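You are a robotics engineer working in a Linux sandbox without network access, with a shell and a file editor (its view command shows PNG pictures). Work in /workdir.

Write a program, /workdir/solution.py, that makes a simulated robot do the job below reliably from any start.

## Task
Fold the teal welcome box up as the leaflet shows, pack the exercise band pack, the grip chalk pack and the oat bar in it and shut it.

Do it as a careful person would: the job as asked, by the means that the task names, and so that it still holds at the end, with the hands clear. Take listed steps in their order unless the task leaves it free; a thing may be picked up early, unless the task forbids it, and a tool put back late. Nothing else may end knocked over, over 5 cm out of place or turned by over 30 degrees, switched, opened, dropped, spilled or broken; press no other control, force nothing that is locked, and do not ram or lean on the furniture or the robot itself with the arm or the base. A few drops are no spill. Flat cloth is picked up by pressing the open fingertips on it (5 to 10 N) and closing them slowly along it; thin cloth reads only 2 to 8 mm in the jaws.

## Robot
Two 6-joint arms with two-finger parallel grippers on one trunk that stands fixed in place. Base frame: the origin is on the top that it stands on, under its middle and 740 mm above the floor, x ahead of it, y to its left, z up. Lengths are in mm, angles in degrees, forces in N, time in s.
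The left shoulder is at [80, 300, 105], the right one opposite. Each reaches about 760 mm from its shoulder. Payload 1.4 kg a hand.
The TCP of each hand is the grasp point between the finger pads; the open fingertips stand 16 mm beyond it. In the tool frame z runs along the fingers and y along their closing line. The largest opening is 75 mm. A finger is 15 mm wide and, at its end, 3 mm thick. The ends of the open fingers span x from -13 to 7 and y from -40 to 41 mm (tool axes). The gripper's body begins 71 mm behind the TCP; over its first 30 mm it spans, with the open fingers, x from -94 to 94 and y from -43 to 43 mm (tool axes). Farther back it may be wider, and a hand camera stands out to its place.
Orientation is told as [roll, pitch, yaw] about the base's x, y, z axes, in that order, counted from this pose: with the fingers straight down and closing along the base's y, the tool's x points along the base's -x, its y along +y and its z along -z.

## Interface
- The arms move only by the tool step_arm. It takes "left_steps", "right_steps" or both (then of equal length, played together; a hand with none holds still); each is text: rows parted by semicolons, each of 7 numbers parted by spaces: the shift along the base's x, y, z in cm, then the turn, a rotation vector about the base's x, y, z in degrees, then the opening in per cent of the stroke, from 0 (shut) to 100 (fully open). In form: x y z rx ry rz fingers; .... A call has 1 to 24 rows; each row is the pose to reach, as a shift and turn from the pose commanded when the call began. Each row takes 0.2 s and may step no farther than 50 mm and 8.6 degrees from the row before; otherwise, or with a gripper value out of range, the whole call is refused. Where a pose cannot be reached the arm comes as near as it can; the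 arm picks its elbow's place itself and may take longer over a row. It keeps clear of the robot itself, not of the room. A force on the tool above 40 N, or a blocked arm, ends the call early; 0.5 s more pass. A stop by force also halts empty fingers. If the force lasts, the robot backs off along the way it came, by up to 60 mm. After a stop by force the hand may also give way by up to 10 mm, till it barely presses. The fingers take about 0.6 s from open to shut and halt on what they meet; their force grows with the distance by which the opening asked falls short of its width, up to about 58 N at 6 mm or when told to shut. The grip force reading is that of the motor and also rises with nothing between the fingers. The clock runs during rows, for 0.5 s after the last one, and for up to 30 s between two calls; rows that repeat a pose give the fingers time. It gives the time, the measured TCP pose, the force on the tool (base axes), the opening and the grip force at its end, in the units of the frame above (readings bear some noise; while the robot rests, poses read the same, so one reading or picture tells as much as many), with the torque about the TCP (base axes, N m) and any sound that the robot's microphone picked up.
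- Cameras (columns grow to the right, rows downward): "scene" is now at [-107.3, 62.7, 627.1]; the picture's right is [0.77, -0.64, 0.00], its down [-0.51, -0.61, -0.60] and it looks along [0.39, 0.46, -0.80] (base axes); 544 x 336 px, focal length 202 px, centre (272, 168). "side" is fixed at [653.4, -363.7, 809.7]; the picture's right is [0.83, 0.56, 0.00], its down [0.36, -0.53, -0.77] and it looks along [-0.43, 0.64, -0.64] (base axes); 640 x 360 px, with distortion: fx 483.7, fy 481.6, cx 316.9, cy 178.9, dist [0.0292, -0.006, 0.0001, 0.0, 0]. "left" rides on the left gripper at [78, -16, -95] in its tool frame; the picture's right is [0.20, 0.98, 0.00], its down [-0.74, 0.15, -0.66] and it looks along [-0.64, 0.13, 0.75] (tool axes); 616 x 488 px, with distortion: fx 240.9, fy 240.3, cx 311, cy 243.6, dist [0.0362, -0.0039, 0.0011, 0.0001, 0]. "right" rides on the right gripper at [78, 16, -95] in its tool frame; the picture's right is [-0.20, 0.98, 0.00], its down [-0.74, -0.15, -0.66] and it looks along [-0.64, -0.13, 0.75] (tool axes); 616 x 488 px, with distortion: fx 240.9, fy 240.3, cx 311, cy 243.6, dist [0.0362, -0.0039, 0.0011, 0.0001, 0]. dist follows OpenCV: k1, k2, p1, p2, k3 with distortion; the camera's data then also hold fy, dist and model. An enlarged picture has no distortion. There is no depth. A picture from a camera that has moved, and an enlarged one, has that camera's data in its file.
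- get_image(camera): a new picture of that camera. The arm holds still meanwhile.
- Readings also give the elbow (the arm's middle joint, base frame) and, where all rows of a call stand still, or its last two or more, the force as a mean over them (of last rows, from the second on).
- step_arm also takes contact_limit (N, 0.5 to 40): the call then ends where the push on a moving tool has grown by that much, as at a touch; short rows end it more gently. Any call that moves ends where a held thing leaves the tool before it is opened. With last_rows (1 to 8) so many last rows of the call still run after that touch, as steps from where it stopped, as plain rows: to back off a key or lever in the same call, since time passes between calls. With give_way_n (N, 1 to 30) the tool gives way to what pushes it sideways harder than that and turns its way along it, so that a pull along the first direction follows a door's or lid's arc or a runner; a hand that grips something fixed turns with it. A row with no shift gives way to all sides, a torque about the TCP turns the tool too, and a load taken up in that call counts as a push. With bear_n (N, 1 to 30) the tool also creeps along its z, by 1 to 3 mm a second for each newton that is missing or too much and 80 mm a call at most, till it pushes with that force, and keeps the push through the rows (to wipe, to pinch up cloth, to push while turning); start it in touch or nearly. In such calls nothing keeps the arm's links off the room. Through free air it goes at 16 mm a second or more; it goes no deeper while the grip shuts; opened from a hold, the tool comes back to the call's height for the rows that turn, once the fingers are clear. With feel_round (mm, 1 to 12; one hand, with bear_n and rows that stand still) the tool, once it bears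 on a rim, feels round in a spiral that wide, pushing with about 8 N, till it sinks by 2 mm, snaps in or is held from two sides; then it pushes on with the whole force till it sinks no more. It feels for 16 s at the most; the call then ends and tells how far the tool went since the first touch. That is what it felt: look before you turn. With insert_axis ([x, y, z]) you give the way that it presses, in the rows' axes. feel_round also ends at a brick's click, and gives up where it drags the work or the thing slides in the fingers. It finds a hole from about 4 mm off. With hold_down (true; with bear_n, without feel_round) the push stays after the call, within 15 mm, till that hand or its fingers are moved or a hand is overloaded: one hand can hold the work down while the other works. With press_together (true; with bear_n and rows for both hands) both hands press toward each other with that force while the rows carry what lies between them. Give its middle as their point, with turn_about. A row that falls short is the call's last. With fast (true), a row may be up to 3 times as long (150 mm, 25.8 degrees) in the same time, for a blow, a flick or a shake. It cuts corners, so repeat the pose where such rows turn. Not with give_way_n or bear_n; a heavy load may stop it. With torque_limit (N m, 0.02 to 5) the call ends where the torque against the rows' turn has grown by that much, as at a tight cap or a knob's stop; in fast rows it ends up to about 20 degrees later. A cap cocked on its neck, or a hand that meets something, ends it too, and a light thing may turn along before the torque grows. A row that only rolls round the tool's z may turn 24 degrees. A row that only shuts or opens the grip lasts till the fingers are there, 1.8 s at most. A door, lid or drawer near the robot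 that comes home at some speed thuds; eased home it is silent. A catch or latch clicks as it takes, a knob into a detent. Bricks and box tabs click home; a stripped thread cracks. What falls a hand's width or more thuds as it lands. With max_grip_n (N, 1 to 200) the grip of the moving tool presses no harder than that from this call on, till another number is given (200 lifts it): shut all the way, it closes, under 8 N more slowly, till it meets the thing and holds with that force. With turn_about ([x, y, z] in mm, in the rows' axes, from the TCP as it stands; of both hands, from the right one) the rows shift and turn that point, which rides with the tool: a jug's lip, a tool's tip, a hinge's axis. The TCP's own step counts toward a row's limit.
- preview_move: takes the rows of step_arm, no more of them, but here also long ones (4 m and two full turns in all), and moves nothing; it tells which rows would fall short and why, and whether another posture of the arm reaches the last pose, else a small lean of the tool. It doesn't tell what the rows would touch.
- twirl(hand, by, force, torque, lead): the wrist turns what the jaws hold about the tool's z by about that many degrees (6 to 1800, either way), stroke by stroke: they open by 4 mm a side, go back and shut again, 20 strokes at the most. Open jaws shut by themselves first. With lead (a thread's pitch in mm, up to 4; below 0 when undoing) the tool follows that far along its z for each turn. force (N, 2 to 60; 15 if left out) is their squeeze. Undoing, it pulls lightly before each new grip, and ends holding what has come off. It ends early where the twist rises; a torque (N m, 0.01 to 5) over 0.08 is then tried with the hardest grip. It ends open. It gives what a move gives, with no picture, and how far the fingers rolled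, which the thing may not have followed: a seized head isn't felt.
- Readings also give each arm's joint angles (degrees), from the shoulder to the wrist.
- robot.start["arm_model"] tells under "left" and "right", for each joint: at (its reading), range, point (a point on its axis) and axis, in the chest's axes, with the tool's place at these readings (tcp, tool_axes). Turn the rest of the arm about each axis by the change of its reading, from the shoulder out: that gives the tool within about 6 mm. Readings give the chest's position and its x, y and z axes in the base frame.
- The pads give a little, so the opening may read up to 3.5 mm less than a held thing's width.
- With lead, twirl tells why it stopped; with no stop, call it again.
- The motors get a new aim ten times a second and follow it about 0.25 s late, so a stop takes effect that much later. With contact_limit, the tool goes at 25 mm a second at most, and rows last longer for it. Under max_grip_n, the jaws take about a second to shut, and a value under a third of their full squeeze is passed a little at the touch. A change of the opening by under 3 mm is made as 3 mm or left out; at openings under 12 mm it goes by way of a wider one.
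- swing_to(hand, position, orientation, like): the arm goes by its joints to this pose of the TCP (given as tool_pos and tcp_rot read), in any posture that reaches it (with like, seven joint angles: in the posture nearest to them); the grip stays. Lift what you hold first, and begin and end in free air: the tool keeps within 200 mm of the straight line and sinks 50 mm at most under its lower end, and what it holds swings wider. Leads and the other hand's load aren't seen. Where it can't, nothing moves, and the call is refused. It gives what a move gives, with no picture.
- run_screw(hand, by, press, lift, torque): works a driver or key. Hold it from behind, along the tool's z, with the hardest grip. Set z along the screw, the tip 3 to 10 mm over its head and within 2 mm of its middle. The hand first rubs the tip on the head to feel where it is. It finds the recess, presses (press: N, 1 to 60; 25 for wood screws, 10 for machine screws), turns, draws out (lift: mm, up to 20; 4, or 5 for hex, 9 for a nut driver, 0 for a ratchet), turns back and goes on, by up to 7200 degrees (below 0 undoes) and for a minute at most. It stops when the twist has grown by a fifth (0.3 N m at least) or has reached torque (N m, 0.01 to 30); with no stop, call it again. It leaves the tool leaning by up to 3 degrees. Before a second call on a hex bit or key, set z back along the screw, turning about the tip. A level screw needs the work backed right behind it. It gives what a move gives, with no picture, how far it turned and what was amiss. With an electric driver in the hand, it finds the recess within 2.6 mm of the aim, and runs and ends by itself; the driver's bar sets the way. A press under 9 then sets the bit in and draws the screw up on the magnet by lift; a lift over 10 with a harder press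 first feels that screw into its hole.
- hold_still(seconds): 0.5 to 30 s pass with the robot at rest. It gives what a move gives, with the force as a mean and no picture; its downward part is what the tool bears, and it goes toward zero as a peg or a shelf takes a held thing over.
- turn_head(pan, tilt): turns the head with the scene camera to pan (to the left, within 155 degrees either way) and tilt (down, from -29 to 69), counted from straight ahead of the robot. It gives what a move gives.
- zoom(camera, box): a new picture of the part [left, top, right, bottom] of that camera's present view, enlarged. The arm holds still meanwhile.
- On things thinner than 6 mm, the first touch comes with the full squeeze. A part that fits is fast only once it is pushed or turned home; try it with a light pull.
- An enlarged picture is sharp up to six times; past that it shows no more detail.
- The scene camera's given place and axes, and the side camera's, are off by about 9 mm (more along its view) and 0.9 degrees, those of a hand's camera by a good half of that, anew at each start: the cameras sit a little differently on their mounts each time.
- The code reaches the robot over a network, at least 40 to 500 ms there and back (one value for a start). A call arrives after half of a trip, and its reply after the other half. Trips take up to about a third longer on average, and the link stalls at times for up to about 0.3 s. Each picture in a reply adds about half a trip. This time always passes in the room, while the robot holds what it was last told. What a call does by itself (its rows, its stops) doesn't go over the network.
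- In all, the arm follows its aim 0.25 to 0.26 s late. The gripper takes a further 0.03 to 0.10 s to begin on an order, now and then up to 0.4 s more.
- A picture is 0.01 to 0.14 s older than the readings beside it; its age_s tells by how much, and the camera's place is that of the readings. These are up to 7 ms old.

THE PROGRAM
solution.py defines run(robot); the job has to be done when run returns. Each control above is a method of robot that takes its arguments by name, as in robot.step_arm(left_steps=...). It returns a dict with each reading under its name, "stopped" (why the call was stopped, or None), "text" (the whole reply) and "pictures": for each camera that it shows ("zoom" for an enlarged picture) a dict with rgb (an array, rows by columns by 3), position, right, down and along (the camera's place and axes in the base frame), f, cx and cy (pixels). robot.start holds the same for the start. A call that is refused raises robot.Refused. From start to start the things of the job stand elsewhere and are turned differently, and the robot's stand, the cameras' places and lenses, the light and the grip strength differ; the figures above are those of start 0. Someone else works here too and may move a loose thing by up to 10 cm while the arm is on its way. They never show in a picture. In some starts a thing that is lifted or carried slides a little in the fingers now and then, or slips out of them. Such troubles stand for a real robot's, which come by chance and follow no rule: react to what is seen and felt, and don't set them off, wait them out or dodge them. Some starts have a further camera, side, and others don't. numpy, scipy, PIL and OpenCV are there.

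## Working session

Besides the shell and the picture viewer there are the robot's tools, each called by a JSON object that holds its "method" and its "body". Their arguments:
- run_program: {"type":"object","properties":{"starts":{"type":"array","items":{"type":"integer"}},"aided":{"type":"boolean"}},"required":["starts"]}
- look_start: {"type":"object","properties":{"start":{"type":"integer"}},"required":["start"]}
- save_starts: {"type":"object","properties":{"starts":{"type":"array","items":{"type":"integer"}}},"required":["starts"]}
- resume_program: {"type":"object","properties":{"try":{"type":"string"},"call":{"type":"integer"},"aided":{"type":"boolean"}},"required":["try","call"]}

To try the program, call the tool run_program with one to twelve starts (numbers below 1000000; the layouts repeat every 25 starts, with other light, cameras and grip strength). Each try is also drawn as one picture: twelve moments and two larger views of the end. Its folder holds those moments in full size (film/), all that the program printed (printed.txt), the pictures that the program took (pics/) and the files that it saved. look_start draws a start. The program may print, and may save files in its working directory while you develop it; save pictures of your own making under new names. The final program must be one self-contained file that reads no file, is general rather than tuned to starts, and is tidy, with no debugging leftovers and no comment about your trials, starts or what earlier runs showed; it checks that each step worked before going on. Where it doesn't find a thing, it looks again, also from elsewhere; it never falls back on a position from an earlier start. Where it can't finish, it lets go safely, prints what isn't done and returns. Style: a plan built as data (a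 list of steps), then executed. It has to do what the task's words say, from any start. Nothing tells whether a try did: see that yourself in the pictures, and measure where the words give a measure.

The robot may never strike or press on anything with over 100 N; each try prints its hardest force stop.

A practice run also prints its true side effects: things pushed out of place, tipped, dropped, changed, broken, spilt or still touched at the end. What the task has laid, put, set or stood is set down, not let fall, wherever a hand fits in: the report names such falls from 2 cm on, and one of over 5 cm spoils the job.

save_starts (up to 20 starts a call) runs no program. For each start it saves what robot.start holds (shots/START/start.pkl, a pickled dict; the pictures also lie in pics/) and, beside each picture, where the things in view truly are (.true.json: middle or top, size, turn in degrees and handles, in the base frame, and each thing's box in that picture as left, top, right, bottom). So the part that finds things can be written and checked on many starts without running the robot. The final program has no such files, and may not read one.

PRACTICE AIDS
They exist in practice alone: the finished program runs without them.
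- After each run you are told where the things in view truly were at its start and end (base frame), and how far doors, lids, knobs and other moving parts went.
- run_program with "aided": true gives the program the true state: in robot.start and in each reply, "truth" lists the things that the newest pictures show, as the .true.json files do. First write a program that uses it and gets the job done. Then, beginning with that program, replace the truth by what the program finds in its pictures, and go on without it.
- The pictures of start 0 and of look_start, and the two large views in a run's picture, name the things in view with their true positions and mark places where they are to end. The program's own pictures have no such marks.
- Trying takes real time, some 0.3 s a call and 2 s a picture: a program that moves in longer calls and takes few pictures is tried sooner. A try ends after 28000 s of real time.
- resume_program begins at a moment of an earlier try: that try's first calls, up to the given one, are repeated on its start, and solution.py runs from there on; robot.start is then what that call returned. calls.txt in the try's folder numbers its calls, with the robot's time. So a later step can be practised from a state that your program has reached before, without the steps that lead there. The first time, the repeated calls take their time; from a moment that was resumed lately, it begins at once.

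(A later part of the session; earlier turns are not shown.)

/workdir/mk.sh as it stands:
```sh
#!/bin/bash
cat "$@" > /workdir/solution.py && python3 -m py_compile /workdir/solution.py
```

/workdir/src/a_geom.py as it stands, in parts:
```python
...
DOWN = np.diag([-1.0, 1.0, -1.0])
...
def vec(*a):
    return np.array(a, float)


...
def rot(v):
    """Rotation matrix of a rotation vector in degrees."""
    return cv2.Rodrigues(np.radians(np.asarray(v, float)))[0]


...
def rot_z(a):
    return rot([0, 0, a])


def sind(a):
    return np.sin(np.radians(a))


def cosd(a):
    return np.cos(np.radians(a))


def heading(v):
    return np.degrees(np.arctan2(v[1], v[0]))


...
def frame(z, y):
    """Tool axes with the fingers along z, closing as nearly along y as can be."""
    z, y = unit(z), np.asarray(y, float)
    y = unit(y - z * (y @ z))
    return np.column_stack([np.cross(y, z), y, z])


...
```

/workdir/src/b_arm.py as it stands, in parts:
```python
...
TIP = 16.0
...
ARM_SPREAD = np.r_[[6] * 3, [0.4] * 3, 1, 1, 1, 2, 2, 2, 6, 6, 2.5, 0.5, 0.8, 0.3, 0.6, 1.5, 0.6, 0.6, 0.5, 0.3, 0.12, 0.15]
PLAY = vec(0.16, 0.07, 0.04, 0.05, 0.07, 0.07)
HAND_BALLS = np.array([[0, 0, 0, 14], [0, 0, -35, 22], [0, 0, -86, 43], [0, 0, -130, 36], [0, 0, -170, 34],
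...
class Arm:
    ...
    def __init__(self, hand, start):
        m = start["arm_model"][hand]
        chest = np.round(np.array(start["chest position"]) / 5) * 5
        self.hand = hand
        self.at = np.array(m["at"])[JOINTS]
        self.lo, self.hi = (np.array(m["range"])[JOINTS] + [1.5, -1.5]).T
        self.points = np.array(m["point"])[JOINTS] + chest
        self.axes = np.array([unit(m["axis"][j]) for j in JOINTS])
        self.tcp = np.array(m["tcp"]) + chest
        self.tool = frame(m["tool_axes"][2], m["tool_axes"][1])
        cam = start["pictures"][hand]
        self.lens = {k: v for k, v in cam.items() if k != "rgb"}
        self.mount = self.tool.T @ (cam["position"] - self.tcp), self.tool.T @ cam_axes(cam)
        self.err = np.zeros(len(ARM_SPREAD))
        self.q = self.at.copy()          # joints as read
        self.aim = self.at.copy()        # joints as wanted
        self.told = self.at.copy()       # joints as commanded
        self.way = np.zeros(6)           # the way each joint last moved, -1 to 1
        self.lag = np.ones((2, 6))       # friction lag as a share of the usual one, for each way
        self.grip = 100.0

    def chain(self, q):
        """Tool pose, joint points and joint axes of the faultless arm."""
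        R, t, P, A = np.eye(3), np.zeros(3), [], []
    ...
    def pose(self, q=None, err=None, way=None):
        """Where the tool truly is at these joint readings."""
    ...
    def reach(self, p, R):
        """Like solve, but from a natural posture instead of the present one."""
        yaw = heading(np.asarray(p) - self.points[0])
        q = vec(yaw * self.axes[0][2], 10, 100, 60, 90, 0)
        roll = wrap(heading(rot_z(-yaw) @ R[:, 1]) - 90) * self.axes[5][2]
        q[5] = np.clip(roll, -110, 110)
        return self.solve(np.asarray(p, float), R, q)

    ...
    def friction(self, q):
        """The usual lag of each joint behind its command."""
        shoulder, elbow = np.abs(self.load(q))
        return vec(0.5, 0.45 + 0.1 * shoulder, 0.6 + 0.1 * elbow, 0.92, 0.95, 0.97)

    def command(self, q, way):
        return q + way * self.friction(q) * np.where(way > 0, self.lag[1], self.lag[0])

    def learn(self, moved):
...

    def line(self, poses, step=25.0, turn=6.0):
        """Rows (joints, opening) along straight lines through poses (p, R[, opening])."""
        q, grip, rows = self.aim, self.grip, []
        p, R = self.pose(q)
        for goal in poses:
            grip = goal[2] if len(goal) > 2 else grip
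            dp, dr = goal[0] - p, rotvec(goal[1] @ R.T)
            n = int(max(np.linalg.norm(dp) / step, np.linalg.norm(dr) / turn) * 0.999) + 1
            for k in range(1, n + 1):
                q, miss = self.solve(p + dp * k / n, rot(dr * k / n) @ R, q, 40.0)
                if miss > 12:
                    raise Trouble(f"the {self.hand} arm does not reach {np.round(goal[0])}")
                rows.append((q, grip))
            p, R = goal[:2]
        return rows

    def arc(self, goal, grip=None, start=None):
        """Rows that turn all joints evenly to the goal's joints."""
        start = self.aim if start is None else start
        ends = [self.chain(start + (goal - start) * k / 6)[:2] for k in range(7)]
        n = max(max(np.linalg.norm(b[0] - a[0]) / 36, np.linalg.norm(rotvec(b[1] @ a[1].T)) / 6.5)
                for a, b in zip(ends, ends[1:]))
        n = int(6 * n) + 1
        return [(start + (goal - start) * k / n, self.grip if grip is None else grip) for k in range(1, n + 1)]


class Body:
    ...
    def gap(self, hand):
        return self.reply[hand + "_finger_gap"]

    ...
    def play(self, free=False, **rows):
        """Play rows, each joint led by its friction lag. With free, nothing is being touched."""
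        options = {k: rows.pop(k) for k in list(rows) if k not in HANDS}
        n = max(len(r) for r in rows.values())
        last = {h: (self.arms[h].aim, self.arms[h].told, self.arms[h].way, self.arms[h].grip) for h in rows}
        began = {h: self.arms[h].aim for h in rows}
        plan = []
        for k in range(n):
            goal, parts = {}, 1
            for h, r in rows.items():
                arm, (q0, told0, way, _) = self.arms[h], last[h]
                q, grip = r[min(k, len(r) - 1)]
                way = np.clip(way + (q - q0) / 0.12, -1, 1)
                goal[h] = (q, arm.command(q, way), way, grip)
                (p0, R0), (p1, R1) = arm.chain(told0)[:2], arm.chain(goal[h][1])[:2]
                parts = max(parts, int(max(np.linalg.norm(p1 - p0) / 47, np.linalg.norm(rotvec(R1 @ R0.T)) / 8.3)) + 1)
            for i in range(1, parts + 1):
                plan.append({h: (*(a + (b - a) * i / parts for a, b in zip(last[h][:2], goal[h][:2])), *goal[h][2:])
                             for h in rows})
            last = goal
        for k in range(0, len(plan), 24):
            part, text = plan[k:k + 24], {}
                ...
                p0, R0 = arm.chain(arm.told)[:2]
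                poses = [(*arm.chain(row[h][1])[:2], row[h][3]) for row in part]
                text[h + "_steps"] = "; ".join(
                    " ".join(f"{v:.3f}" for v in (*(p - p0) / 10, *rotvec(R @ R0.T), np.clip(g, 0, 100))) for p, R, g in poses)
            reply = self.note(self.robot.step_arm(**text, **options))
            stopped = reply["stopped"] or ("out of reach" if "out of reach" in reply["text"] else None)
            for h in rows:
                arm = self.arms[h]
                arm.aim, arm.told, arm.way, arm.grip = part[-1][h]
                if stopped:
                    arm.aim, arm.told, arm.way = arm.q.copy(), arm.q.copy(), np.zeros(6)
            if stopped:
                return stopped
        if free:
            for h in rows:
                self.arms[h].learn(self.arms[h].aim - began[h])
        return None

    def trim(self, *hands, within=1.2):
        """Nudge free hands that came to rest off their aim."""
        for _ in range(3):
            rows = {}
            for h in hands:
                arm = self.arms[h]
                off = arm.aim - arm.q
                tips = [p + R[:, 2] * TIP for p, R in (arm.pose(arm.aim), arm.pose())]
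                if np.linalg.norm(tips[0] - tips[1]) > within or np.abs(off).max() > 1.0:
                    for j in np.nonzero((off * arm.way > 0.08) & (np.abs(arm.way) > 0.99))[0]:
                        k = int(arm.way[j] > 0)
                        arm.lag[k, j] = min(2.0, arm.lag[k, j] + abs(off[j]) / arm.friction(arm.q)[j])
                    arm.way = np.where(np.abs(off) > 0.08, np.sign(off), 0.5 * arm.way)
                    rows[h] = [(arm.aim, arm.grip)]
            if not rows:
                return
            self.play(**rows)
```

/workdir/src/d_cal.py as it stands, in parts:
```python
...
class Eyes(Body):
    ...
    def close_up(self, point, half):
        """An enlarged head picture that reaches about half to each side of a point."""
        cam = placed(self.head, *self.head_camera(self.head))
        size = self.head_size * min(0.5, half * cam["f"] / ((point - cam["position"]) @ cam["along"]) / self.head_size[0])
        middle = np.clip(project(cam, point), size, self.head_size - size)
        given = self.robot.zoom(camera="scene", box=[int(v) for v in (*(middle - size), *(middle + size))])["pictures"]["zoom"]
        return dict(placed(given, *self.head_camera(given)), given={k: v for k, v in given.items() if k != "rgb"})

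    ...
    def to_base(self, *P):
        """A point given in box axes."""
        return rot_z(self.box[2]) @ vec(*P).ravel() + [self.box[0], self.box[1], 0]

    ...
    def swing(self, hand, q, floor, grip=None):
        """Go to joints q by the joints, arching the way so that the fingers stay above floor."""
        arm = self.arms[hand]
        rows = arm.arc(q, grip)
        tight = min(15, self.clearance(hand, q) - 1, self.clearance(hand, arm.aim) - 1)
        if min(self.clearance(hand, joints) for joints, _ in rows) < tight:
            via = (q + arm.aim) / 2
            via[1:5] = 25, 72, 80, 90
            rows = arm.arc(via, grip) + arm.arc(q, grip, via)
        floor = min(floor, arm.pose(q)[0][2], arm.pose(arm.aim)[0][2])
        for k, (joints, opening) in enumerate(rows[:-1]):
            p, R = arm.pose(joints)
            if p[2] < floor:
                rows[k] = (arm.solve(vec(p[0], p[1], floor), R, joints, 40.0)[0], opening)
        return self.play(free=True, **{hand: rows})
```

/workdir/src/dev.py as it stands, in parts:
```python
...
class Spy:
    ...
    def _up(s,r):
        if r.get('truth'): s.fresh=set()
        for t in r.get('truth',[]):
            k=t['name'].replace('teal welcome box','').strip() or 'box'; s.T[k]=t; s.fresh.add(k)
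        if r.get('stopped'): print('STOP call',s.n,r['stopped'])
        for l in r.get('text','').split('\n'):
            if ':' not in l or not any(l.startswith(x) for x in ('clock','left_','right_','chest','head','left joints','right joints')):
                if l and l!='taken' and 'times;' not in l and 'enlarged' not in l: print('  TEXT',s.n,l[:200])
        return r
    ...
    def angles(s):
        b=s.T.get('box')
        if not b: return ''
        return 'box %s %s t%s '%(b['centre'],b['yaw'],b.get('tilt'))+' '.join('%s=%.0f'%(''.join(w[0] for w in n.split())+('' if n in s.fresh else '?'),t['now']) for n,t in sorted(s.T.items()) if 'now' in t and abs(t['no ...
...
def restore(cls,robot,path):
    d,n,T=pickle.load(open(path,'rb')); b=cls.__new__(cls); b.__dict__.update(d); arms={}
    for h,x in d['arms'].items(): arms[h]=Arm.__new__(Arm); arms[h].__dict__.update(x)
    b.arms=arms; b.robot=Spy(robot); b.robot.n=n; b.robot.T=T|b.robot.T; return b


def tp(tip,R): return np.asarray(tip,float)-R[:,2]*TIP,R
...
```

View /workdir/runs/012_start0/film.png

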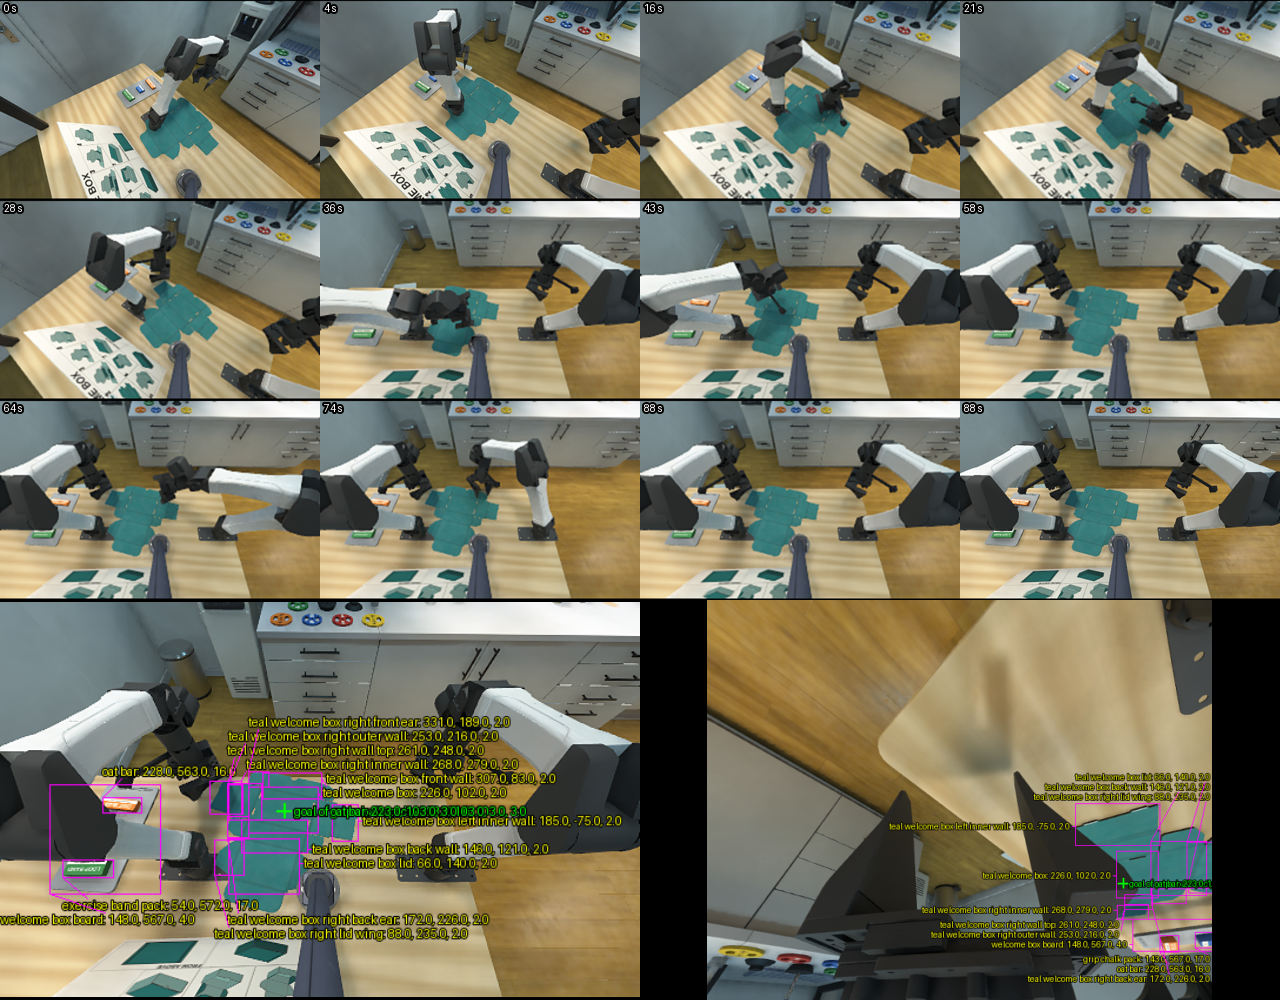

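```bash
cd /workdir; cat runs/012_start0/printed.txt | head -80; ls runs/012_start0 runs/012_start0/pics | head -80; ls shots/0; ls tmp
```

```text
True
above l #6 tip [228.6 171.8  24.1] off [-3.4  2.4 -0.9] dq [ 0.2 -0.1  0.3  0.2  0.3 -1.8] F [ 2.1 -0.8  0.1] gap 74.9
trim l #8 tip [231.5 169.5  24.9] off [-0.4  0.1 -0.1] dq [-0.2  0.1  0.   0.1 -0.2  0.2] F [-0.9  0.2 -2.5] gap 74.9
z10 l #9 tip [229.8 171.9   9. ] off [-2.2  2.5 -1. ] dq [-0.4  0.3  0.   0.4 -0.1 -0.7] F [-0.7 -0.3  0.5] gap 74.9
z3 l #10 tip [232.3 170.3   3.1] off [0.4 0.9 0.1] dq [-0.4  0.2 -0.1  0.1 -0.2 -0.9] F [-0.6  0.8  3.7] gap 74.9
z-3 l #11 tip [232.7 170.1   3.1] off [0.8 0.7 6.1] dq [-0.4 -0.5 -1.1  1.5 -0.2 -0.9] F [ 1.3  0.2 10.2] gap 74.9
z-9 l #12 tip [233.2 169.9   3.1] off [ 1.3  0.6 12.1] dq [-0.5 -1.2 -1.9  3.  -0.3 -0.9] F [ 1.5 -0.2 17.7] gap 74.9
z-14 l #13 tip [233.2 170.1   3.2] off [ 1.3  0.7 17.2] dq [-0.6 -1.8 -2.6  4.4 -0.4 -1.1] F [ 1.9  0.3 21.5] gap 74.9
drag l #14 tip [205.2  63.4   3.2] off [ 5.2 23.4 17.2] dq [-1.2 -2.6 -2.   7.3  3.9 -1.2] F [ 2.4  9.6 18.4] gap 74.9
box [194.0, 141.0, 2.0] 85.0 t0 
drag l #17 tip [201.4  72.8   4.5] off [ 1.4 32.8 18.5] dq [-0.4 -2.1 -0.5  7.9  3.8  3.4] F [-1.2  3.  14.7] gap 74.6
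box [226.0, 106.0, 2.0] 78.0 t0 
up l #19 tip [201.7  38.7  55. ] off [ 1.7 -1.3 -1. ] dq [-0.1 -0.   0.3 -0.7  0.1 -0.2] F [ 0.5  0.7 -1.7] gap 74.9
False
[220.7  95.9 -13.4] box [226.0, 102.0, 2.0] 77.0 t0 
[224.3  98.6 -13.8]
[array([215.2, 214.5,  -4. ]), array([224.3,  98.6, -13.8])]
[-4.8 -2.7 -0.2 -0.5  0.9 -0. ]
[ -2.6  -5.9   2.2  -0.1  -0.1   0.    0.4   0.9  -0.5  -2.2  -0.2   0.5 -11.7   0.2  -0.1  -0.2  -0.5  -0.   -0.2   1.5   0.5   0.4   0.8   0.2  -0.    0.1]
[ 3.3  3.7  2.1  0.6 -0.   0.1 -0.9  0.8  0.3  3.3 -2.   0.5  9.  -3.7 -3.2 -0.6 -1.2 -0.1 -0.1  0.3  0.2  0.2  0.5  0.1  0.1  0.1]
16
[[0.9 0.9 1.1 1.  1.1 1. ]
 [0.9 0.9 0.9 0.8 1.2 1.7]]
[[0.7 1.  1.  1.1 1.3 1.4]
 [0.6 0.9 0.9 1.1 1.4 1.1]]
89.50728406807966 158
CHECKPOINT cal call 55
runs/012_start0:
cal.pkl
calls.txt
film
film.png
pics
printed.txt
solution.py

runs/012_start0/pics:
000_left.json
000_left.png
000_right.json
000_right.png
000_scene.json
000_scene.png
000_side.json
000_side.png
003_scene.json
003_scene.png
004_zoom.json
004_zoom.png
005_zoom.json
005_zoom.png
017_zoom.json
017_zoom.png
021_zoom.json
021_zoom.png
025_zoom.json
025_zoom.png
027_scene.json
027_scene.png
028_zoom.json
028_zoom.png
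030_left.json
030_left.png
033_left.json
033_left.png
035_left.json
035_left.png
038_left.json
038_left.png
040_left.json
040_left.png
043_left.json
043_left.png
045_left.json
045_left.png
049_right.json
049_right.png
052_right.json
052_right.png
054_right.json
054_right.png
058_right.json
058_right.png
060_right.json
060_right.png
063_right.json
063_right.png
065_right.json
065_right.png
pics
start.pkl
008_start17.pkl
008_start7.pkl
a.py
all_scene0.png
all_scene1.png
all_side0.png
all_side1.png
b.py
c.py
d.py
leaf.png
m.png
m1.png
r.png
```

```bash
cd /workdir; cat > exp/e5.py <<'EOF'
def run(robot):
    b=restore(Eyes,robot,'/workdir/runs/012_start0/cal.pkl'); L=b.arms['left']; A=b.arms['right']
    c=vec(270,-150,0); az=heading(c-A.points[0])
    for grip in (0,):
      for tilt,roll,side in ((0,0,0),(15,0,0),(30,0,0),(0,90,0),(15,90,0),(30,90,0),(45,90,0),(57,90,0),(0,90,15),(0,90,30),(0,90,-15),(0,90,-30),(30,-90,0),(50,-90,0)):
        R=rot_z(az)@rot([side,-tilt,0])@rot_z(roll)@DOWN
        q,m=A.reach(*tp(c+[0,0,20],R))
        if m>1: print('miss',tilt,roll,side,m); continue
        b.swing('right',q,30,grip); b.trim('right')
        out=[]
        for z in (-7,-11):
            b.play(right=A.line([tp(c+[0,0,z],R)],step=10)); p,Q=A.pose(); out.append(round((p+Q[:,2]*TIP)[2],1))
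        print(grip,tilt,roll,side,'down in tool',np.round(-Q[2]*100),'tipz',out,b.reply['right_ft_force'])
        b.play(right=A.line([tp(c+[0,0,25],R)],step=20))
EOF
./mk.sh src/a_geom.py src/b_arm.py src/c_vis.py src/d_cal.py src/dev.py exp/e5.py
```

```text
(no output)
```

{"method": "resume_program", "body": {"try": "012_start0", "call": 55, "aided": true}}

```text
start 0: the program ran to its end; ended at 193 s after 91 calls; force stops 7, the hardest at 44 N; side effects: none; picture: runs/013_start0/film.png
truly, at the start (base frame, mm): teal welcome box middle [217.0, 220.0, 2.0], turned 87.0 degrees; exercise band pack middle [54.0, 572.0, 17.0], turned 91.0 degrees; teal welcome box inside top [213.0, 220.0, 3.0], turned 87.0 degrees; grip chalk pack middle [143.0, 567.0, 17.0], turned 87.0 degrees; oat bar middle [228.0, 563.0, 16.0], turned 84.0 degrees; teal welcome box right front ear middle [304.0, 323.0, 2.0], turned to -0.0 degrees (shut 90.0, open 0.0); teal welcome box front wall middle [299.0, 215.0, 2.0], turned to 0.0 degrees (shut 90.0, open 0.0); teal welcome box right outer wall middle [223.0, 337.0, 2.0], turned to -0.0 degrees (shut 90.0, open 0.0); teal welcome box right wall top middle [225.0, 369.0, 2.0], turned to 0.0 degrees (shut 90.0, open 0.0); teal welcome box right inner wall middle [227.0, 401.0, 2.0], turned to 0.0 degrees (shut 90.0, open 0.0); teal welcome box left front ear middle [292.0, 106.0, 2.0], turned to -0.0 degrees (shut 90.0, open 0.0); teal welcome box right back ear middle [141.0, 333.0, 2.0], turned to 0.0 degrees (shut 90.0, open 0.0); teal welcome box left outer wall middle [210.0, 102.0, 2.0], turned to -0.0 degrees (shut 90.0, open 0.0); teal welcome box back wall middle [133.0, 225.0, 2.0],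 turned to -0.0 degrees (shut 90.0, open 0.0); teal welcome box left wall top middle [208.0, 70.0, 2.0], turned to 0.0 degrees (shut 90.0, open 0.0); teal welcome box left inner wall middle [206.0, 38.0, 2.0], turned to 0.0 degrees (shut 90.0, open 0.0)
truly, at the end (base frame, mm): teal welcome box middle [226.0, 102.0, 2.0], turned 77.0 degrees; exercise band pack middle [54.0, 572.0, 17.0], turned 91.0 degrees; teal welcome box inside top [223.0, 103.0, 3.0], turned 77.0 degrees; grip chalk pack middle [143.0, 567.0, 17.0], turned 87.0 degrees; oat bar middle [228.0, 563.0, 16.0], turned 84.0 degrees; teal welcome box right inner wall middle [268.0, 279.0, 2.0], turned to 0.0 degrees (shut 90.0, open 0.0); teal welcome box left inner wall middle [185.0, -75.0, 2.0], turned to 0.0 degrees (shut 90.0, open 0.0); teal welcome box right wall top middle [261.0, 248.0, 2.0], turned to 0.0 degrees (shut 90.0, open 0.0); teal welcome box left front ear middle [281.0, -22.0, 2.0], turned to 0.2 degrees (shut 90.0, open 0.0); teal welcome box left wall top middle [192.0, -44.0, 2.0], turned to -0.0 degrees (shut 90.0, open 0.0); teal welcome box right outer wall middle [253.0, 216.0, 2.0], turned to 0.0 degrees (shut 90.0, open 0.0); teal welcome box right back ear middle [172.0, 226.0, 2.0], turned to 0.0 degrees (shut 90.0, open 0.0); teal welcome box left outer wall middle [200.0, -12.0, 2.0], turned to -0.0 degrees (shut 90.0, open 0.0); teal welcome box right front ear middle [331.0, 189.0, 2.0], turned to 0.3 degrees (shut 90.0, open 0.0); teal welcome box right lid wing middle [88.0, 235.0, 2.0], turned to 0.3 degrees (shut 90.0, open 0.0); teal welcome box left back ear middle [122.0, 15.0, 2.0], turned to 0.3 degrees (shut 90.0, open 0.0)
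truly, parts that move: teal welcome box right front ear turns from 90 (shut) to 0 (open) degrees: -0 at the start, -0 to 0.3 on the way, 0.3 at the end; teal welcome box front wall turns from 90 (shut) to 0 (open) degrees: 0 at the start, 0 to 0.2 on the way, 0.2 at the end; teal welcome box right outer wall turns from 90 (shut) to 0 (open) degrees: -0 at the start, -0 to 0.3 on the way, 0 at the end; teal welcome box right wall top turns from 90 (shut) to 0 (open) degrees: 0 at the start, 0 to 0 on the way, 0 at the end; teal welcome box right inner wall turns from 90 (shut) to 0 (open) degrees: 0 at the start, 0 to 0 on the way, 0 at the end; teal welcome box left front ear turns from 90 (shut) to 0 (open) degrees: -0 at the start, -0 to 0.2 on the way, 0.2 at the end; teal welcome box right back ear turns from 90 (shut) to 0 (open) degrees: 0 at the start, 0 to 0 on the way, 0 at the end; teal welcome box left outer wall turns from 90 (shut) to 0 (open) degrees: -0 at the start, -0 to 0.2 on the way, -0 at the end
he force on the tool passed its limit at 40 N (the readings are from after the stop); the commanded pose is now the measured one
  TEXT 129 stops so far: 4, the hardest at 40 N
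  TEXT 129 stopped in row 3 (right hand): the force on the tool passed its limit at 40 N (the readings are from after the stop); the commanded pose is now the measured one
  TEXT 130 stops so far: 4, the hardest at 40 N
0 0 90 -30 down in tool [-59.   4.  81.] tipz [np.float64(4.4), np.float64(3.0)] [2.8, 0.1, 8.9]
  TEXT 131 stops so far: 4, the hardest at 40 N
  TEXT 132 stops so far: 4, the hardest at 40 N
  TEXT 133 stops so far: 4, the hardest at 40 N
  TEXT 134 stops so far: 4, the hardest at 40 N
  TEXT 135 stops so far: 4, the hardest at 40 N
  TEXT 136 stops so far: 4, the hardest at 40 N
  TEXT 137 stops so far: 4, the hardest at 40 N
STOP call 138 stopped in row 1 (right hand): the force on the tool passed its limit at 44 N (the readings are from after the stop); the commanded pose is now the measured one
  TEXT 138 stops so far: 5, the hardest at 44 N
  TEXT 138 stopped in row 1 (right hand): the force on the tool passed its limit at 44 N (the readings are from after the stop); the commanded pose is now the measured one
0 30 -90 0 down in tool [ -2. -49.  87.] tipz [np.float64(-1.9), np.float64(1.6)] [-2.3, -2.4, 5.5]
  TEXT 139 stops so far: 5, the hardest at 44 N
  TEXT 140 stops so far: 5, the hardest at 44 N
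  TEXT 141 stops so far: 5, the hardest at 44 N
  TEXT 142 stops so far: 5, the hardest at 44 N
  TEXT 143 stops so far: 5, the hardest at 44 N
STOP call 144 stopped in row 3 (right hand): the force on the tool passed its limit at 40 N (the readings are from after the stop); the commanded pose is now the measured one
  TEXT 144 stops so far: 6, the hardest at 44 N
  TEXT 144 stopped in row 3 (right hand): the force on the tool passed its limit at 40 N (the readings are from after the stop); the commanded pose is now the measured one
STOP call 145 stopped in row 2 (right hand): the force on the tool passed its limit at 40 N (the readings are from after the stop); the commanded pose is now the measured one
  TEXT 145 stops so far: 7, the hardest at 44 N
  TEXT 145 stopped in row 2 (right hand): the force on the tool passed its limit at 40 N (the readings are from after the stop); the commanded pose is now the measured one
0 50 -90 0 down in tool [  1. -75.  66.] tipz [np.float64(2.7), np.float64(5.6)] [3.1, 0.4, 0.3]
  TEXT 146 stops so far: 7, the hardest at 44 N
```

```bash
cd /workdir; grep -v "stops so far\|TEXT.*stopped in row" runs/013_start0/printed.txt | cut -c1-170; tail -30 runs/013_start0/calls.txt | cut -c1-200
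```

```text
0 0 0 0 down in tool [ -1.  -1. 100.] tipz [np.float64(-0.8), np.float64(-1.6)] [2.0, -0.3, 13.4]
0 15 0 0 down in tool [25. -0. 97.] tipz [np.float64(0.9), np.float64(0.1)] [-1.5, -2.1, 16.9]
0 30 0 0 down in tool [49.  0. 87.] tipz [np.float64(2.8), np.float64(1.0)] [-6.5, -5.6, 22.6]
0 0 90 0 down in tool [ -3.  -1. 100.] tipz [np.float64(-0.8), np.float64(-1.2)] [-2.3, -0.8, 13.6]
0 15 90 0 down in tool [-3. 26. 97.] tipz [np.float64(-0.3), np.float64(-0.6)] [-6.4, -2.0, 19.2]
STOP call 94 stopped in row 3 (right hand): the force on the tool passed its limit at 40 N (the readings are from after the stop); the commanded pose is now the measured 
0 30 90 0 down in tool [ 1. 50. 87.] tipz [np.float64(4.1), np.float64(-1.9)] [-16.1, -6.2, 26.7]
STOP call 101 stopped in row 3 (right hand): the force on the tool passed its limit at 40 N (the readings are from after the stop); the commanded pose is now the measured
STOP call 102 stopped in row 2 (right hand): the force on the tool passed its limit at 40 N (the readings are from after the stop); the commanded pose is now the measured
0 45 90 0 down in tool [ 0. 71. 71.] tipz [np.float64(2.9), np.float64(0.0)] [-10.4, -2.0, 8.6]
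miss 57 90 0 10.083196083684314
0 0 90 15 down in tool [30. -3. 96.] tipz [np.float64(0.5), np.float64(0.1)] [-0.8, -1.2, 21.0]
0 0 90 30 down in tool [54. -3. 84.] tipz [np.float64(1.9), np.float64(1.6)] [1.5, -3.2, 20.1]
0 0 90 -15 down in tool [-27.  -2.  96.] tipz [np.float64(0.6), np.float64(0.3)] [-5.6, 2.1, 17.2]
STOP call 129 stopped in row 3 (right hand): the force on the tool passed its limit at 40 N (the readings are from after the stop); the commanded pose is now the measured
0 0 90 -30 down in tool [-59.   4.  81.] tipz [np.float64(4.4), np.float64(3.0)] [2.8, 0.1, 8.9]
STOP call 138 stopped in row 1 (right hand): the force on the tool passed its limit at 44 N (the readings are from after the stop); the commanded pose is now the measured
0 30 -90 0 down in tool [ -2. -49.  87.] tipz [np.float64(-1.9), np.float64(1.6)] [-2.3, -2.4, 5.5]
STOP call 144 stopped in row 3 (right hand): the force on the tool passed its limit at 40 N (the readings are from after the stop); the commanded pose is now the measured
STOP call 145 stopped in row 2 (right hand): the force on the tool passed its limit at 40 N (the readings are from after the stop); the commanded pose is now the measured
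0 50 -90 0 down in tool [  1. -75.  66.] tipz [np.float64(2.7), np.float64(5.6)] [3.1, 0.4, 0.3]
117 156.2 s step_arm
118 158.4 s step_arm
119 159.3 s step_arm
120 160.1 s step_arm
121 160.9 s step_arm
122 162.1 s step_arm
123 162.9 s step_arm
124 164.2 s step_arm
125 165.4 s step_arm
126 166.2 s step_arm
127 167.0 s step_arm
128 167.8 s step_arm
129 169.1 s step_arm
130 170.4 s step_arm
131 171.6 s step_arm
132 177.3 s step_arm
133 179.6 s step_arm
134 180.6 s step_arm
135 181.5 s step_arm
136 182.3 s step_arm
137 183.5 s step_arm
138 184.6 s step_arm
139 185.6 s step_arm
140 187.1 s step_arm
141 187.9 s step_arm
142 188.9 s step_arm
143 189.9 s step_arm
144 191.1 s step_arm
145 192.3 s step_arm
146 193.1 s step_arm
```

View /workdir/runs/013_start0/film.png

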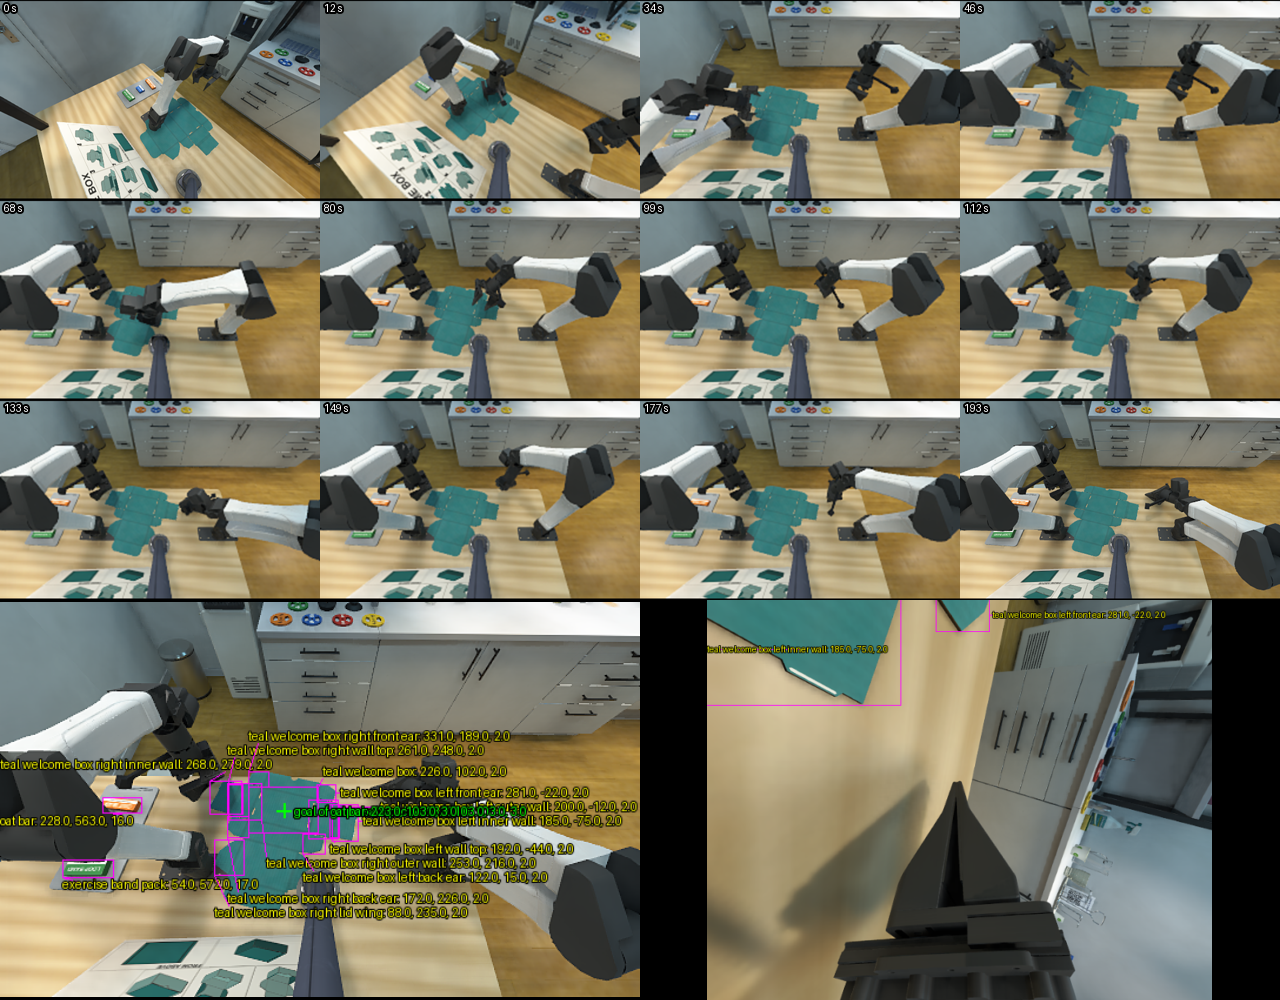

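```bash
cd /workdir; python3 - <<'EOF'
import re
s=open('src/b_arm.py').read()
s=s.replace('''PLAY = vec(''','''STIFFNESS = vec(80, 80, 80, 10, 10, 10)
PLAY = vec(''')
s=s.replace('''        self.grip = 100.0

''','''        self.grip = 100.0
        self.push = np.zeros(3)          # the force that the fingertips are to exert

''')
s=s.replace('''    def command(self, q, way):
        return q + way * self.friction(q) * np.where(way > 0, self.lag[1], self.lag[0])
''','''    def command(self, q, way, push):
        """The joints to command so that the arm stands at q and its fingertips exert push."""
        p, R, points, axes = self.chain(q)
        torque = np.cross(axes, p + R[:, 2] * TIP - points) @ push / 1000
        return q + np.degrees(torque / STIFFNESS) + way * self.friction(q) * np.where(way > 0, self.lag[1], self.lag[0])
''')
s=s.replace('''    def line(self, poses, step=25.0, turn=6.0):
        """Rows (joints, opening) along straight lines through poses (p, R[, opening])."""
        q, grip, rows = self.aim, self.grip, []
        p, R = self.pose(q)
        for goal in poses:
            grip = goal[2] if len(goal) > 2 else grip
''','''    def line(self, poses, step=25.0, turn=6.0):
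        """Rows (joints, opening, push) along straight lines through poses (p, R[, opening[, push]])."""
        q, grip, push, rows = self.aim, self.grip, self.push, []
        p, R = self.pose(q)
        for goal in poses:
            grip = goal[2] if len(goal) > 2 and goal[2] is not None else grip
            before, push = push, np.array(goal[3] if len(goal) > 3 else (0, 0, 0), float)
''')
s=s.replace("rows.append((q, grip))\n            p, R = goal","rows.append((q, grip, before + (push - before) * k / n))\n            p, R = goal")
s=s.replace("self.grip if grip is None else grip) for k in range(1, n + 1)]","self.grip if grip is None else grip, np.zeros(3)) for k in range(1, n + 1)]")
s=s.replace("self.arms[h].way, self.arms[h].grip) for h in rows}","self.arms[h].way) for h in rows}")
s=s.replace("arm, (q0, told0, way, _) = self.arms[h], last[h]","arm, (q0, told0, way) = self.arms[h], last[h][:3]")
s=s.replace("q, grip = r[min","q, grip, push = r[min").replace("arm.command(q, way), way, grip)","arm.command(q, way, push), way, grip, push)")
s=s.replace("arm.aim, arm.told, arm.way, arm.grip = part[-1][h]","arm.aim, arm.told, arm.way, arm.grip, arm.push = part[-1][h]")
s=s.replace("arm.aim, arm.told, arm.way = arm.q.copy(), arm.q.copy(), np.zeros(6)","arm.aim, arm.told, arm.way, arm.push = arm.q.copy(), arm.q.copy(), np.zeros(6), np.zeros(3)")
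s=s.replace("rows[h] = [(arm.aim, arm.grip)]","rows[h] = [(arm.aim, arm.grip, arm.push)]")
open('src/b_arm.py','w').write(s)
s=open('src/d_cal.py').read()
s=s.replace("for joints, _ in rows) < tight","for joints, *_ in rows) < tight").replace("for k, (joints, opening) in enumerate(rows[:-1]):","for k, (joints, *rest) in enumerate(rows[:-1]):").replace("joints, 40.0)[0], opening)","joints, 40.0)[0], *rest)")
open('src/d_cal.py','w').write(s)
s=open('src/dev.py').read()
s=s.replace("if l and l!='taken'","if l and l!='taken' and 'stops so far' not in l and 'stopped in row' not in l").replace("r['stopped'])","r['stopped'][:90])")
s=s.replace("arms[h].__dict__.update(x)","arms[h].push=np.zeros(3); arms[h].__dict__.update(x)")
s+='''
def tipbox(b,h):
    p,R=b.arms[h].pose(); return rot_z(-b.box[2])@(p+R[:,2]*TIP-[*b.box[:2],0])
def look(b,tag,hands=(),at=(0,0,20),half=260):
    b.close_up(b.to_base(*at),half)
    print(tag,'#%d'%b.robot.n,*['%s%s F%s g%.1f'%(h[0],tipbox(b,h),rot_z(-b.box[2])@np.array(b.reply[h+'_ft_force']),b.gap(h)) for h in hands],b.robot.angles())
'''
open('src/dev.py','w').write(s)
EOF
cat > exp/e6.py <<'EOF'
def run(robot):
    b=restore(Eyes,robot,'/workdir/runs/012_start0/cal.pkl'); L=b.arms['left']; A=b.arms['right']
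    B=rot_z(b.box[2]); P=b.to_base
    RL=frame(B@vec(0,-0.5,-1),B@vec(0,1,0)); 
    q,m=L.reach(*tp(P(0,55,25),RL))
    if m>1: RL=RL@rot_z(180); q,m=L.reach(*tp(P(0,55,25),RL))
    print(q,m); b.swing('left',q,40,0); b.trim('left')
    b.play(left=L.line([(*tp(P(0,55,3),RL),0),(*tp(P(0,55,2),RL),0,(0,0,-10))],step=10)); look(b,'hold',['left'])
    R=frame(B@vec(0,sind(35),-cosd(35)),B@vec(0,1,0)); q,m=A.reach(*tp(P(0,-222,20),R))
    if m>1: R=R@rot_z(180); q,m=A.reach(*tp(P(0,-222,20),R))
    print(q,m); b.swing('right',q,30,0); b.trim('right')
    b.play(right=A.line([(*tp(P(0,-222,0),R),0),(*tp(P(0,-222,-1),R),0,(0,0,-2))],step=10)); look(b,'down',['right'])
    b.play(right=A.line([(*tp(P(0,-208,-1),R),0,B@vec(0,3,-2))],step=5)); look(b,'edge',['right'])
    def arc(a,r): return P(0,-88.3-r*cosd(a),r*sind(a))
    for a in (5,12,25):
        b.play(right=A.line([(*tp(arc(a,119),R),0,B@vec(0,3*cosd(a),-3*sind(a)))],step=5)); look(b,'lift%d'%a,['right'])
    b.play(right=A.line([tp(arc(45,45),R)],step=10)); look(b,'in',['right'])
    for a in (70,95,120,140):
        b.play(right=A.line([tp(arc(a-12,45),R),tp(arc(a,45),R)],step=10)); look(b,'a%d'%a,['right'])
        b.play(right=A.line([tp(arc(k,45),R) for k in np.linspace(a,30,5)],step=10)); look(b,'  back',['right'])
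    b.robot.hold_still(seconds=10); look(b,'wait')
EOF
./mk.sh src/a_geom.py src/b_arm.py src/c_vis.py src/d_cal.py src/dev.py exp/e6.py
```

```text
(no output)
```

{"method": "resume_program", "body": {"try": "012_start0", "call": 55, "aided": true}}

```text
start 0: the program ran to its end; ended at 140 s after 40 calls; force stops 1, the hardest at 40 N; side effects: welcome is still touched; picture: runs/014_start0/film.png
truly, at the start (base frame, mm): teal welcome box middle [217.0, 220.0, 2.0], turned 87.0 degrees; exercise band pack middle [54.0, 572.0, 17.0], turned 91.0 degrees; teal welcome box inside top [213.0, 220.0, 3.0], turned 87.0 degrees; grip chalk pack middle [143.0, 567.0, 17.0], turned 87.0 degrees; oat bar middle [228.0, 563.0, 16.0], turned 84.0 degrees; teal welcome box right front ear middle [304.0, 323.0, 2.0], turned to -0.0 degrees (shut 90.0, open 0.0); teal welcome box front wall middle [299.0, 215.0, 2.0], turned to 0.0 degrees (shut 90.0, open 0.0); teal welcome box right outer wall middle [223.0, 337.0, 2.0], turned to -0.0 degrees (shut 90.0, open 0.0); teal welcome box right wall top middle [225.0, 369.0, 2.0], turned to 0.0 degrees (shut 90.0, open 0.0); teal welcome box right inner wall middle [227.0, 401.0, 2.0], turned to 0.0 degrees (shut 90.0, open 0.0); teal welcome box left front ear middle [292.0, 106.0, 2.0], turned to -0.0 degrees (shut 90.0, open 0.0); teal welcome box right back ear middle [141.0, 333.0, 2.0], turned to 0.0 degrees (shut 90.0, open 0.0); teal welcome box left outer wall middle [210.0, 102.0, 2.0], turned to -0.0 degrees (shut 90.0, open 0.0); teal welcome box back wall middle [133.0, 225.0, 2.0], turned to -0.0 degrees (shut 90.0, open 0.0); teal welcome box left wall top middle [208.0, 70.0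, 2.0], turned to 0.0 degrees (shut 90.0, open 0.0); teal welcome box left inner wall middle [206.0, 38.0, 2.0], turned to 0.0 degrees (shut 90.0, open 0.0)
truly, at the end (base frame, mm): teal welcome box middle [226.0, 102.0, 2.0], turned 77.0 degrees; exercise band pack middle [54.0, 572.0, 17.0], turned 91.0 degrees; teal welcome box inside top [223.0, 103.0, 3.0], turned 77.0 degrees; grip chalk pack middle [143.0, 567.0, 17.0], turned 87.0 degrees; oat bar middle [228.0, 563.0, 16.0], turned 84.0 degrees; teal welcome box left wall top middle [192.0, -44.0, 2.0], turned to 0.4 degrees (shut 90.0, open 0.0); teal welcome box left outer wall middle [199.0, -13.0, 2.0], turned to 0.0 degrees (shut 90.0, open 0.0); teal welcome box left inner wall middle [185.0, -75.0, 2.0], turned to 0.0 degrees (shut 90.0, open 0.0); teal welcome box right outer wall middle [253.0, 216.0, 2.0], turned to -0.0 degrees (shut 90.0, open 0.0); teal welcome box left back ear middle [122.0, 15.0, 2.0], turned to 0.2 degrees (shut 90.0, open 0.0); teal welcome box right wall top middle [261.0, 247.0, 2.0], turned to 0.0 degrees (shut 90.0, open 0.0); teal welcome box right back ear middle [172.0, 226.0, 2.0], turned to 0.0 degrees (shut 90.0, open 0.0); teal welcome box left front ear middle [281.0, -23.0, 2.0], turned to 0.2 degrees (shut 90.0, open 0.0); teal welcome box right front ear middle [331.0, 189.0, 2.0], turned to 0.2 degrees (shut 90.0, open 0.0); teal welcome box back wall middle [145.0, 121.0, 2.0], turned to -0.0 degrees (shut 90.0, open 0.0); teal welcome box front wall middle [307.0, 83.0, 2.0], turned to 0.2 degrees (shut 90.0, open 0.0)
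truly, parts that move: teal welcome box right front ear turns from 90 (shut) to 0 (open) degrees: -0 at the start, -0 to 0.3 on the way, 0.2 at the end; teal welcome box front wall turns from 90 (shut) to 0 (open) degrees: 0 at the start, 0 to 0.2 on the way, 0.2 at the end; teal welcome box right outer wall turns from 90 (shut) to 0 (open) degrees: -0 at the start, -0 to -0 on the way, -0 at the end; teal welcome box right wall top turns from 90 (shut) to 0 (open) degrees: 0 at the start, 0 to 0 on the way, 0 at the end; teal welcome box right inner wall turns from 90 (shut) to 0 (open) degrees: 0 at the start, 0 to 0 on the way, 0 at the end; teal welcome box left front ear turns from 90 (shut) to 0 (open) degrees: -0 at the start, -0 to 0.2 on the way, 0.2 at the end; teal welcome box right back ear turns from 90 (shut) to 0 (open) degrees: 0 at the start, 0 to 0 on the way, 0 at the end; teal welcome box left outer wall turns from 90 (shut) to 0 (open) degrees: -0 at the start, -0 to -0 on the way, 0 at the end
[ 17.2   2.8 126.2  51.6  64.    3.7] 0.009223171710461876
hold #61 l[-0.8 52.9  2.4] F[-0.6  1.7 14.1] g0.0 box [226.0, 102.0, 2.0] 77.0 t0 
[ 32.  -33.8 157.1  27.   67.   50.5] 0.02325418246857948
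down #67 r[  -1.5 -223.9    0.6] F[ 0.7 -7.1 13.4] g0.0 box [226.0, 102.0, 2.0] 77.0 t0 
STOP call 68 stopped in row 3 (right hand): the force on the tool passed its limit at 40 N (the reading
edge #69 r[   2.6 -213.1    5.2] F[ 1.3  1.5 -0.9] g0.0 box [226.0, 102.0, 2.0] 77.0 t0 
lift5 #71 r[   2.2 -205.1   11.4] F[ 0.2 -1.  -1.8] g0.0 box [226.0, 102.0, 2.0] 77.0 t0 
lift12 #73 r[   3.9 -202.    28.9] F[ 0.9 -1.1 -2.5] g0.0 box [226.0, 102.0, 2.0] 77.0 t0 
lift25 #75 r[   2.4 -195.8   52.2] F[ 0.7 -0.  -1. ] g0.0 box [226.0, 102.0, 2.0] 77.0 t0 
in #77 r[   1.9 -123.5   28.7] F[-1.2 -1.9  0.1] g0.0 box [226.0, 102.0, 2.0] 77.0 t0 
a70 #79 r[   0.6 -109.    39.3] F[-0.2 -1.9 -1.2] g0.0 box [226.0, 102.0, 2.0] 77.0 t0 
  back #81 r[  -3.6 -131.5   21.8] F[0.3 1.9 0.5] g0.0 box [226.0, 102.0, 2.0] 77.0 t0 
a95 #83 r[  2.6 -86.6  43.6] F[-0.3 -1.9  0.1] g0.0 box [226.0, 102.0, 2.0] 77.0 t0 
  back #85 r[  -3.3 -132.6   21.8] F[0.8 3.2 0.3] g0.0 box [226.0, 102.0, 2.0] 77.0 t0 
a120 #87 r[  1.  -71.   35.8] F[-0.4 -3.1 -0.3] g0.0 box [226.0, 102.0, 2.0] 77.0 t0 
  back #89 r[  -2.4 -132.8   22.2] F[-0.9  2.8  0.4] g0.0 box [226.0, 102.0, 2.0] 77.0 t0 
a140 #91 r[  0.  -58.6  25.6] F[ 0.2 -2.7 -0.8] g0.0 box [226.0, 102.0, 2.0] 77.0 t0 
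  back #93 r[  -3.  -131.6   21.1] F[0.  2.8 0.7] g0.0 box [226.0, 102.0, 2.0] 77.0 t0 
wait #95 box [226.0, 102.0, 2.0] 77.0 t0
```

```bash
cd /workdir; cat > exp/e6.py <<'EOF'
def run(robot):
    b=restore(Eyes,robot,'/workdir/runs/012_start0/cal.pkl'); L=b.arms['left']; A=b.arms['right']
    B=rot_z(b.box[2]); P=b.to_base
    RL=frame(B@vec(0,-0.5,-1),B@vec(0,1,0)); 
    q,m=L.reach(*tp(P(0,55,25),RL))
    if m>1: RL=RL@rot_z(180); q,m=L.reach(*tp(P(0,55,25),RL))
    b.swing('left',q,40,0); b.trim('left')
    b.play(left=L.line([(*tp(P(0,55,3),RL),0),(*tp(P(0,55,2),RL),0,(0,0,-10))],step=10))
    for name,tilt,ydir,grip in (('A',35,(0,1,0),0),('B',0,(0,1,0),0),('C',15,(0,1,0),60),('D',20,(1,0,0),0),('E',12,(0,1,0),0)):
        R=frame(B@vec(0,sind(tilt),-cosd(tilt)),B@vec(*ydir)); q,m=A.reach(*tp(P(0,-217,20),R))
        if m>1: R=R@rot_z(180); q,m=A.reach(*tp(P(0,-217,20),R))
        off=R[:,1]*np.sign(R[:,1]@B[:,1])*(grip*0.375+(1.5 if grip else 0))
        T=lambda x,y,z: tp(P(x,y,z)+off,R)
        q,m=A.reach(*T(0,-217,15)); print(name,q,m)
        b.swing('right',q,20,grip); b.trim('right')
        b.play(right=A.line([(*T(0,-217,4),grip),(*T(0,-217,0),grip,(0,0,-2))],step=5))
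        t=tipbox(b,'right')-B.T@off; print(' down',t,b.reply['right_ft_force'])
        z=t[2]
        b.play(right=A.line([(*T(0,-210,z+1),grip,B@vec(0,3,0))],step=2)); print(' edge',tipbox(b,'right')-B.T@off,B.T@b.reply['right_ft_force'])
        b.play(right=A.line([(*T(0,-210,z+6),grip,B@vec(0,3,0))],step=1.5)); print(' up',tipbox(b,'right')-B.T@off,B.T@b.reply['right_ft_force'])
        b.play(right=A.line([(*T(0,-209,z+18),grip,B@vec(0,3,0))],step=3)); look(b,' lift',['right'])
        b.play(right=A.line([T(0,-235,z+18)]))
EOF
./mk.sh src/a_geom.py src/b_arm.py src/c_vis.py src/d_cal.py src/dev.py exp/e6.py
```

```text
(no output)
```

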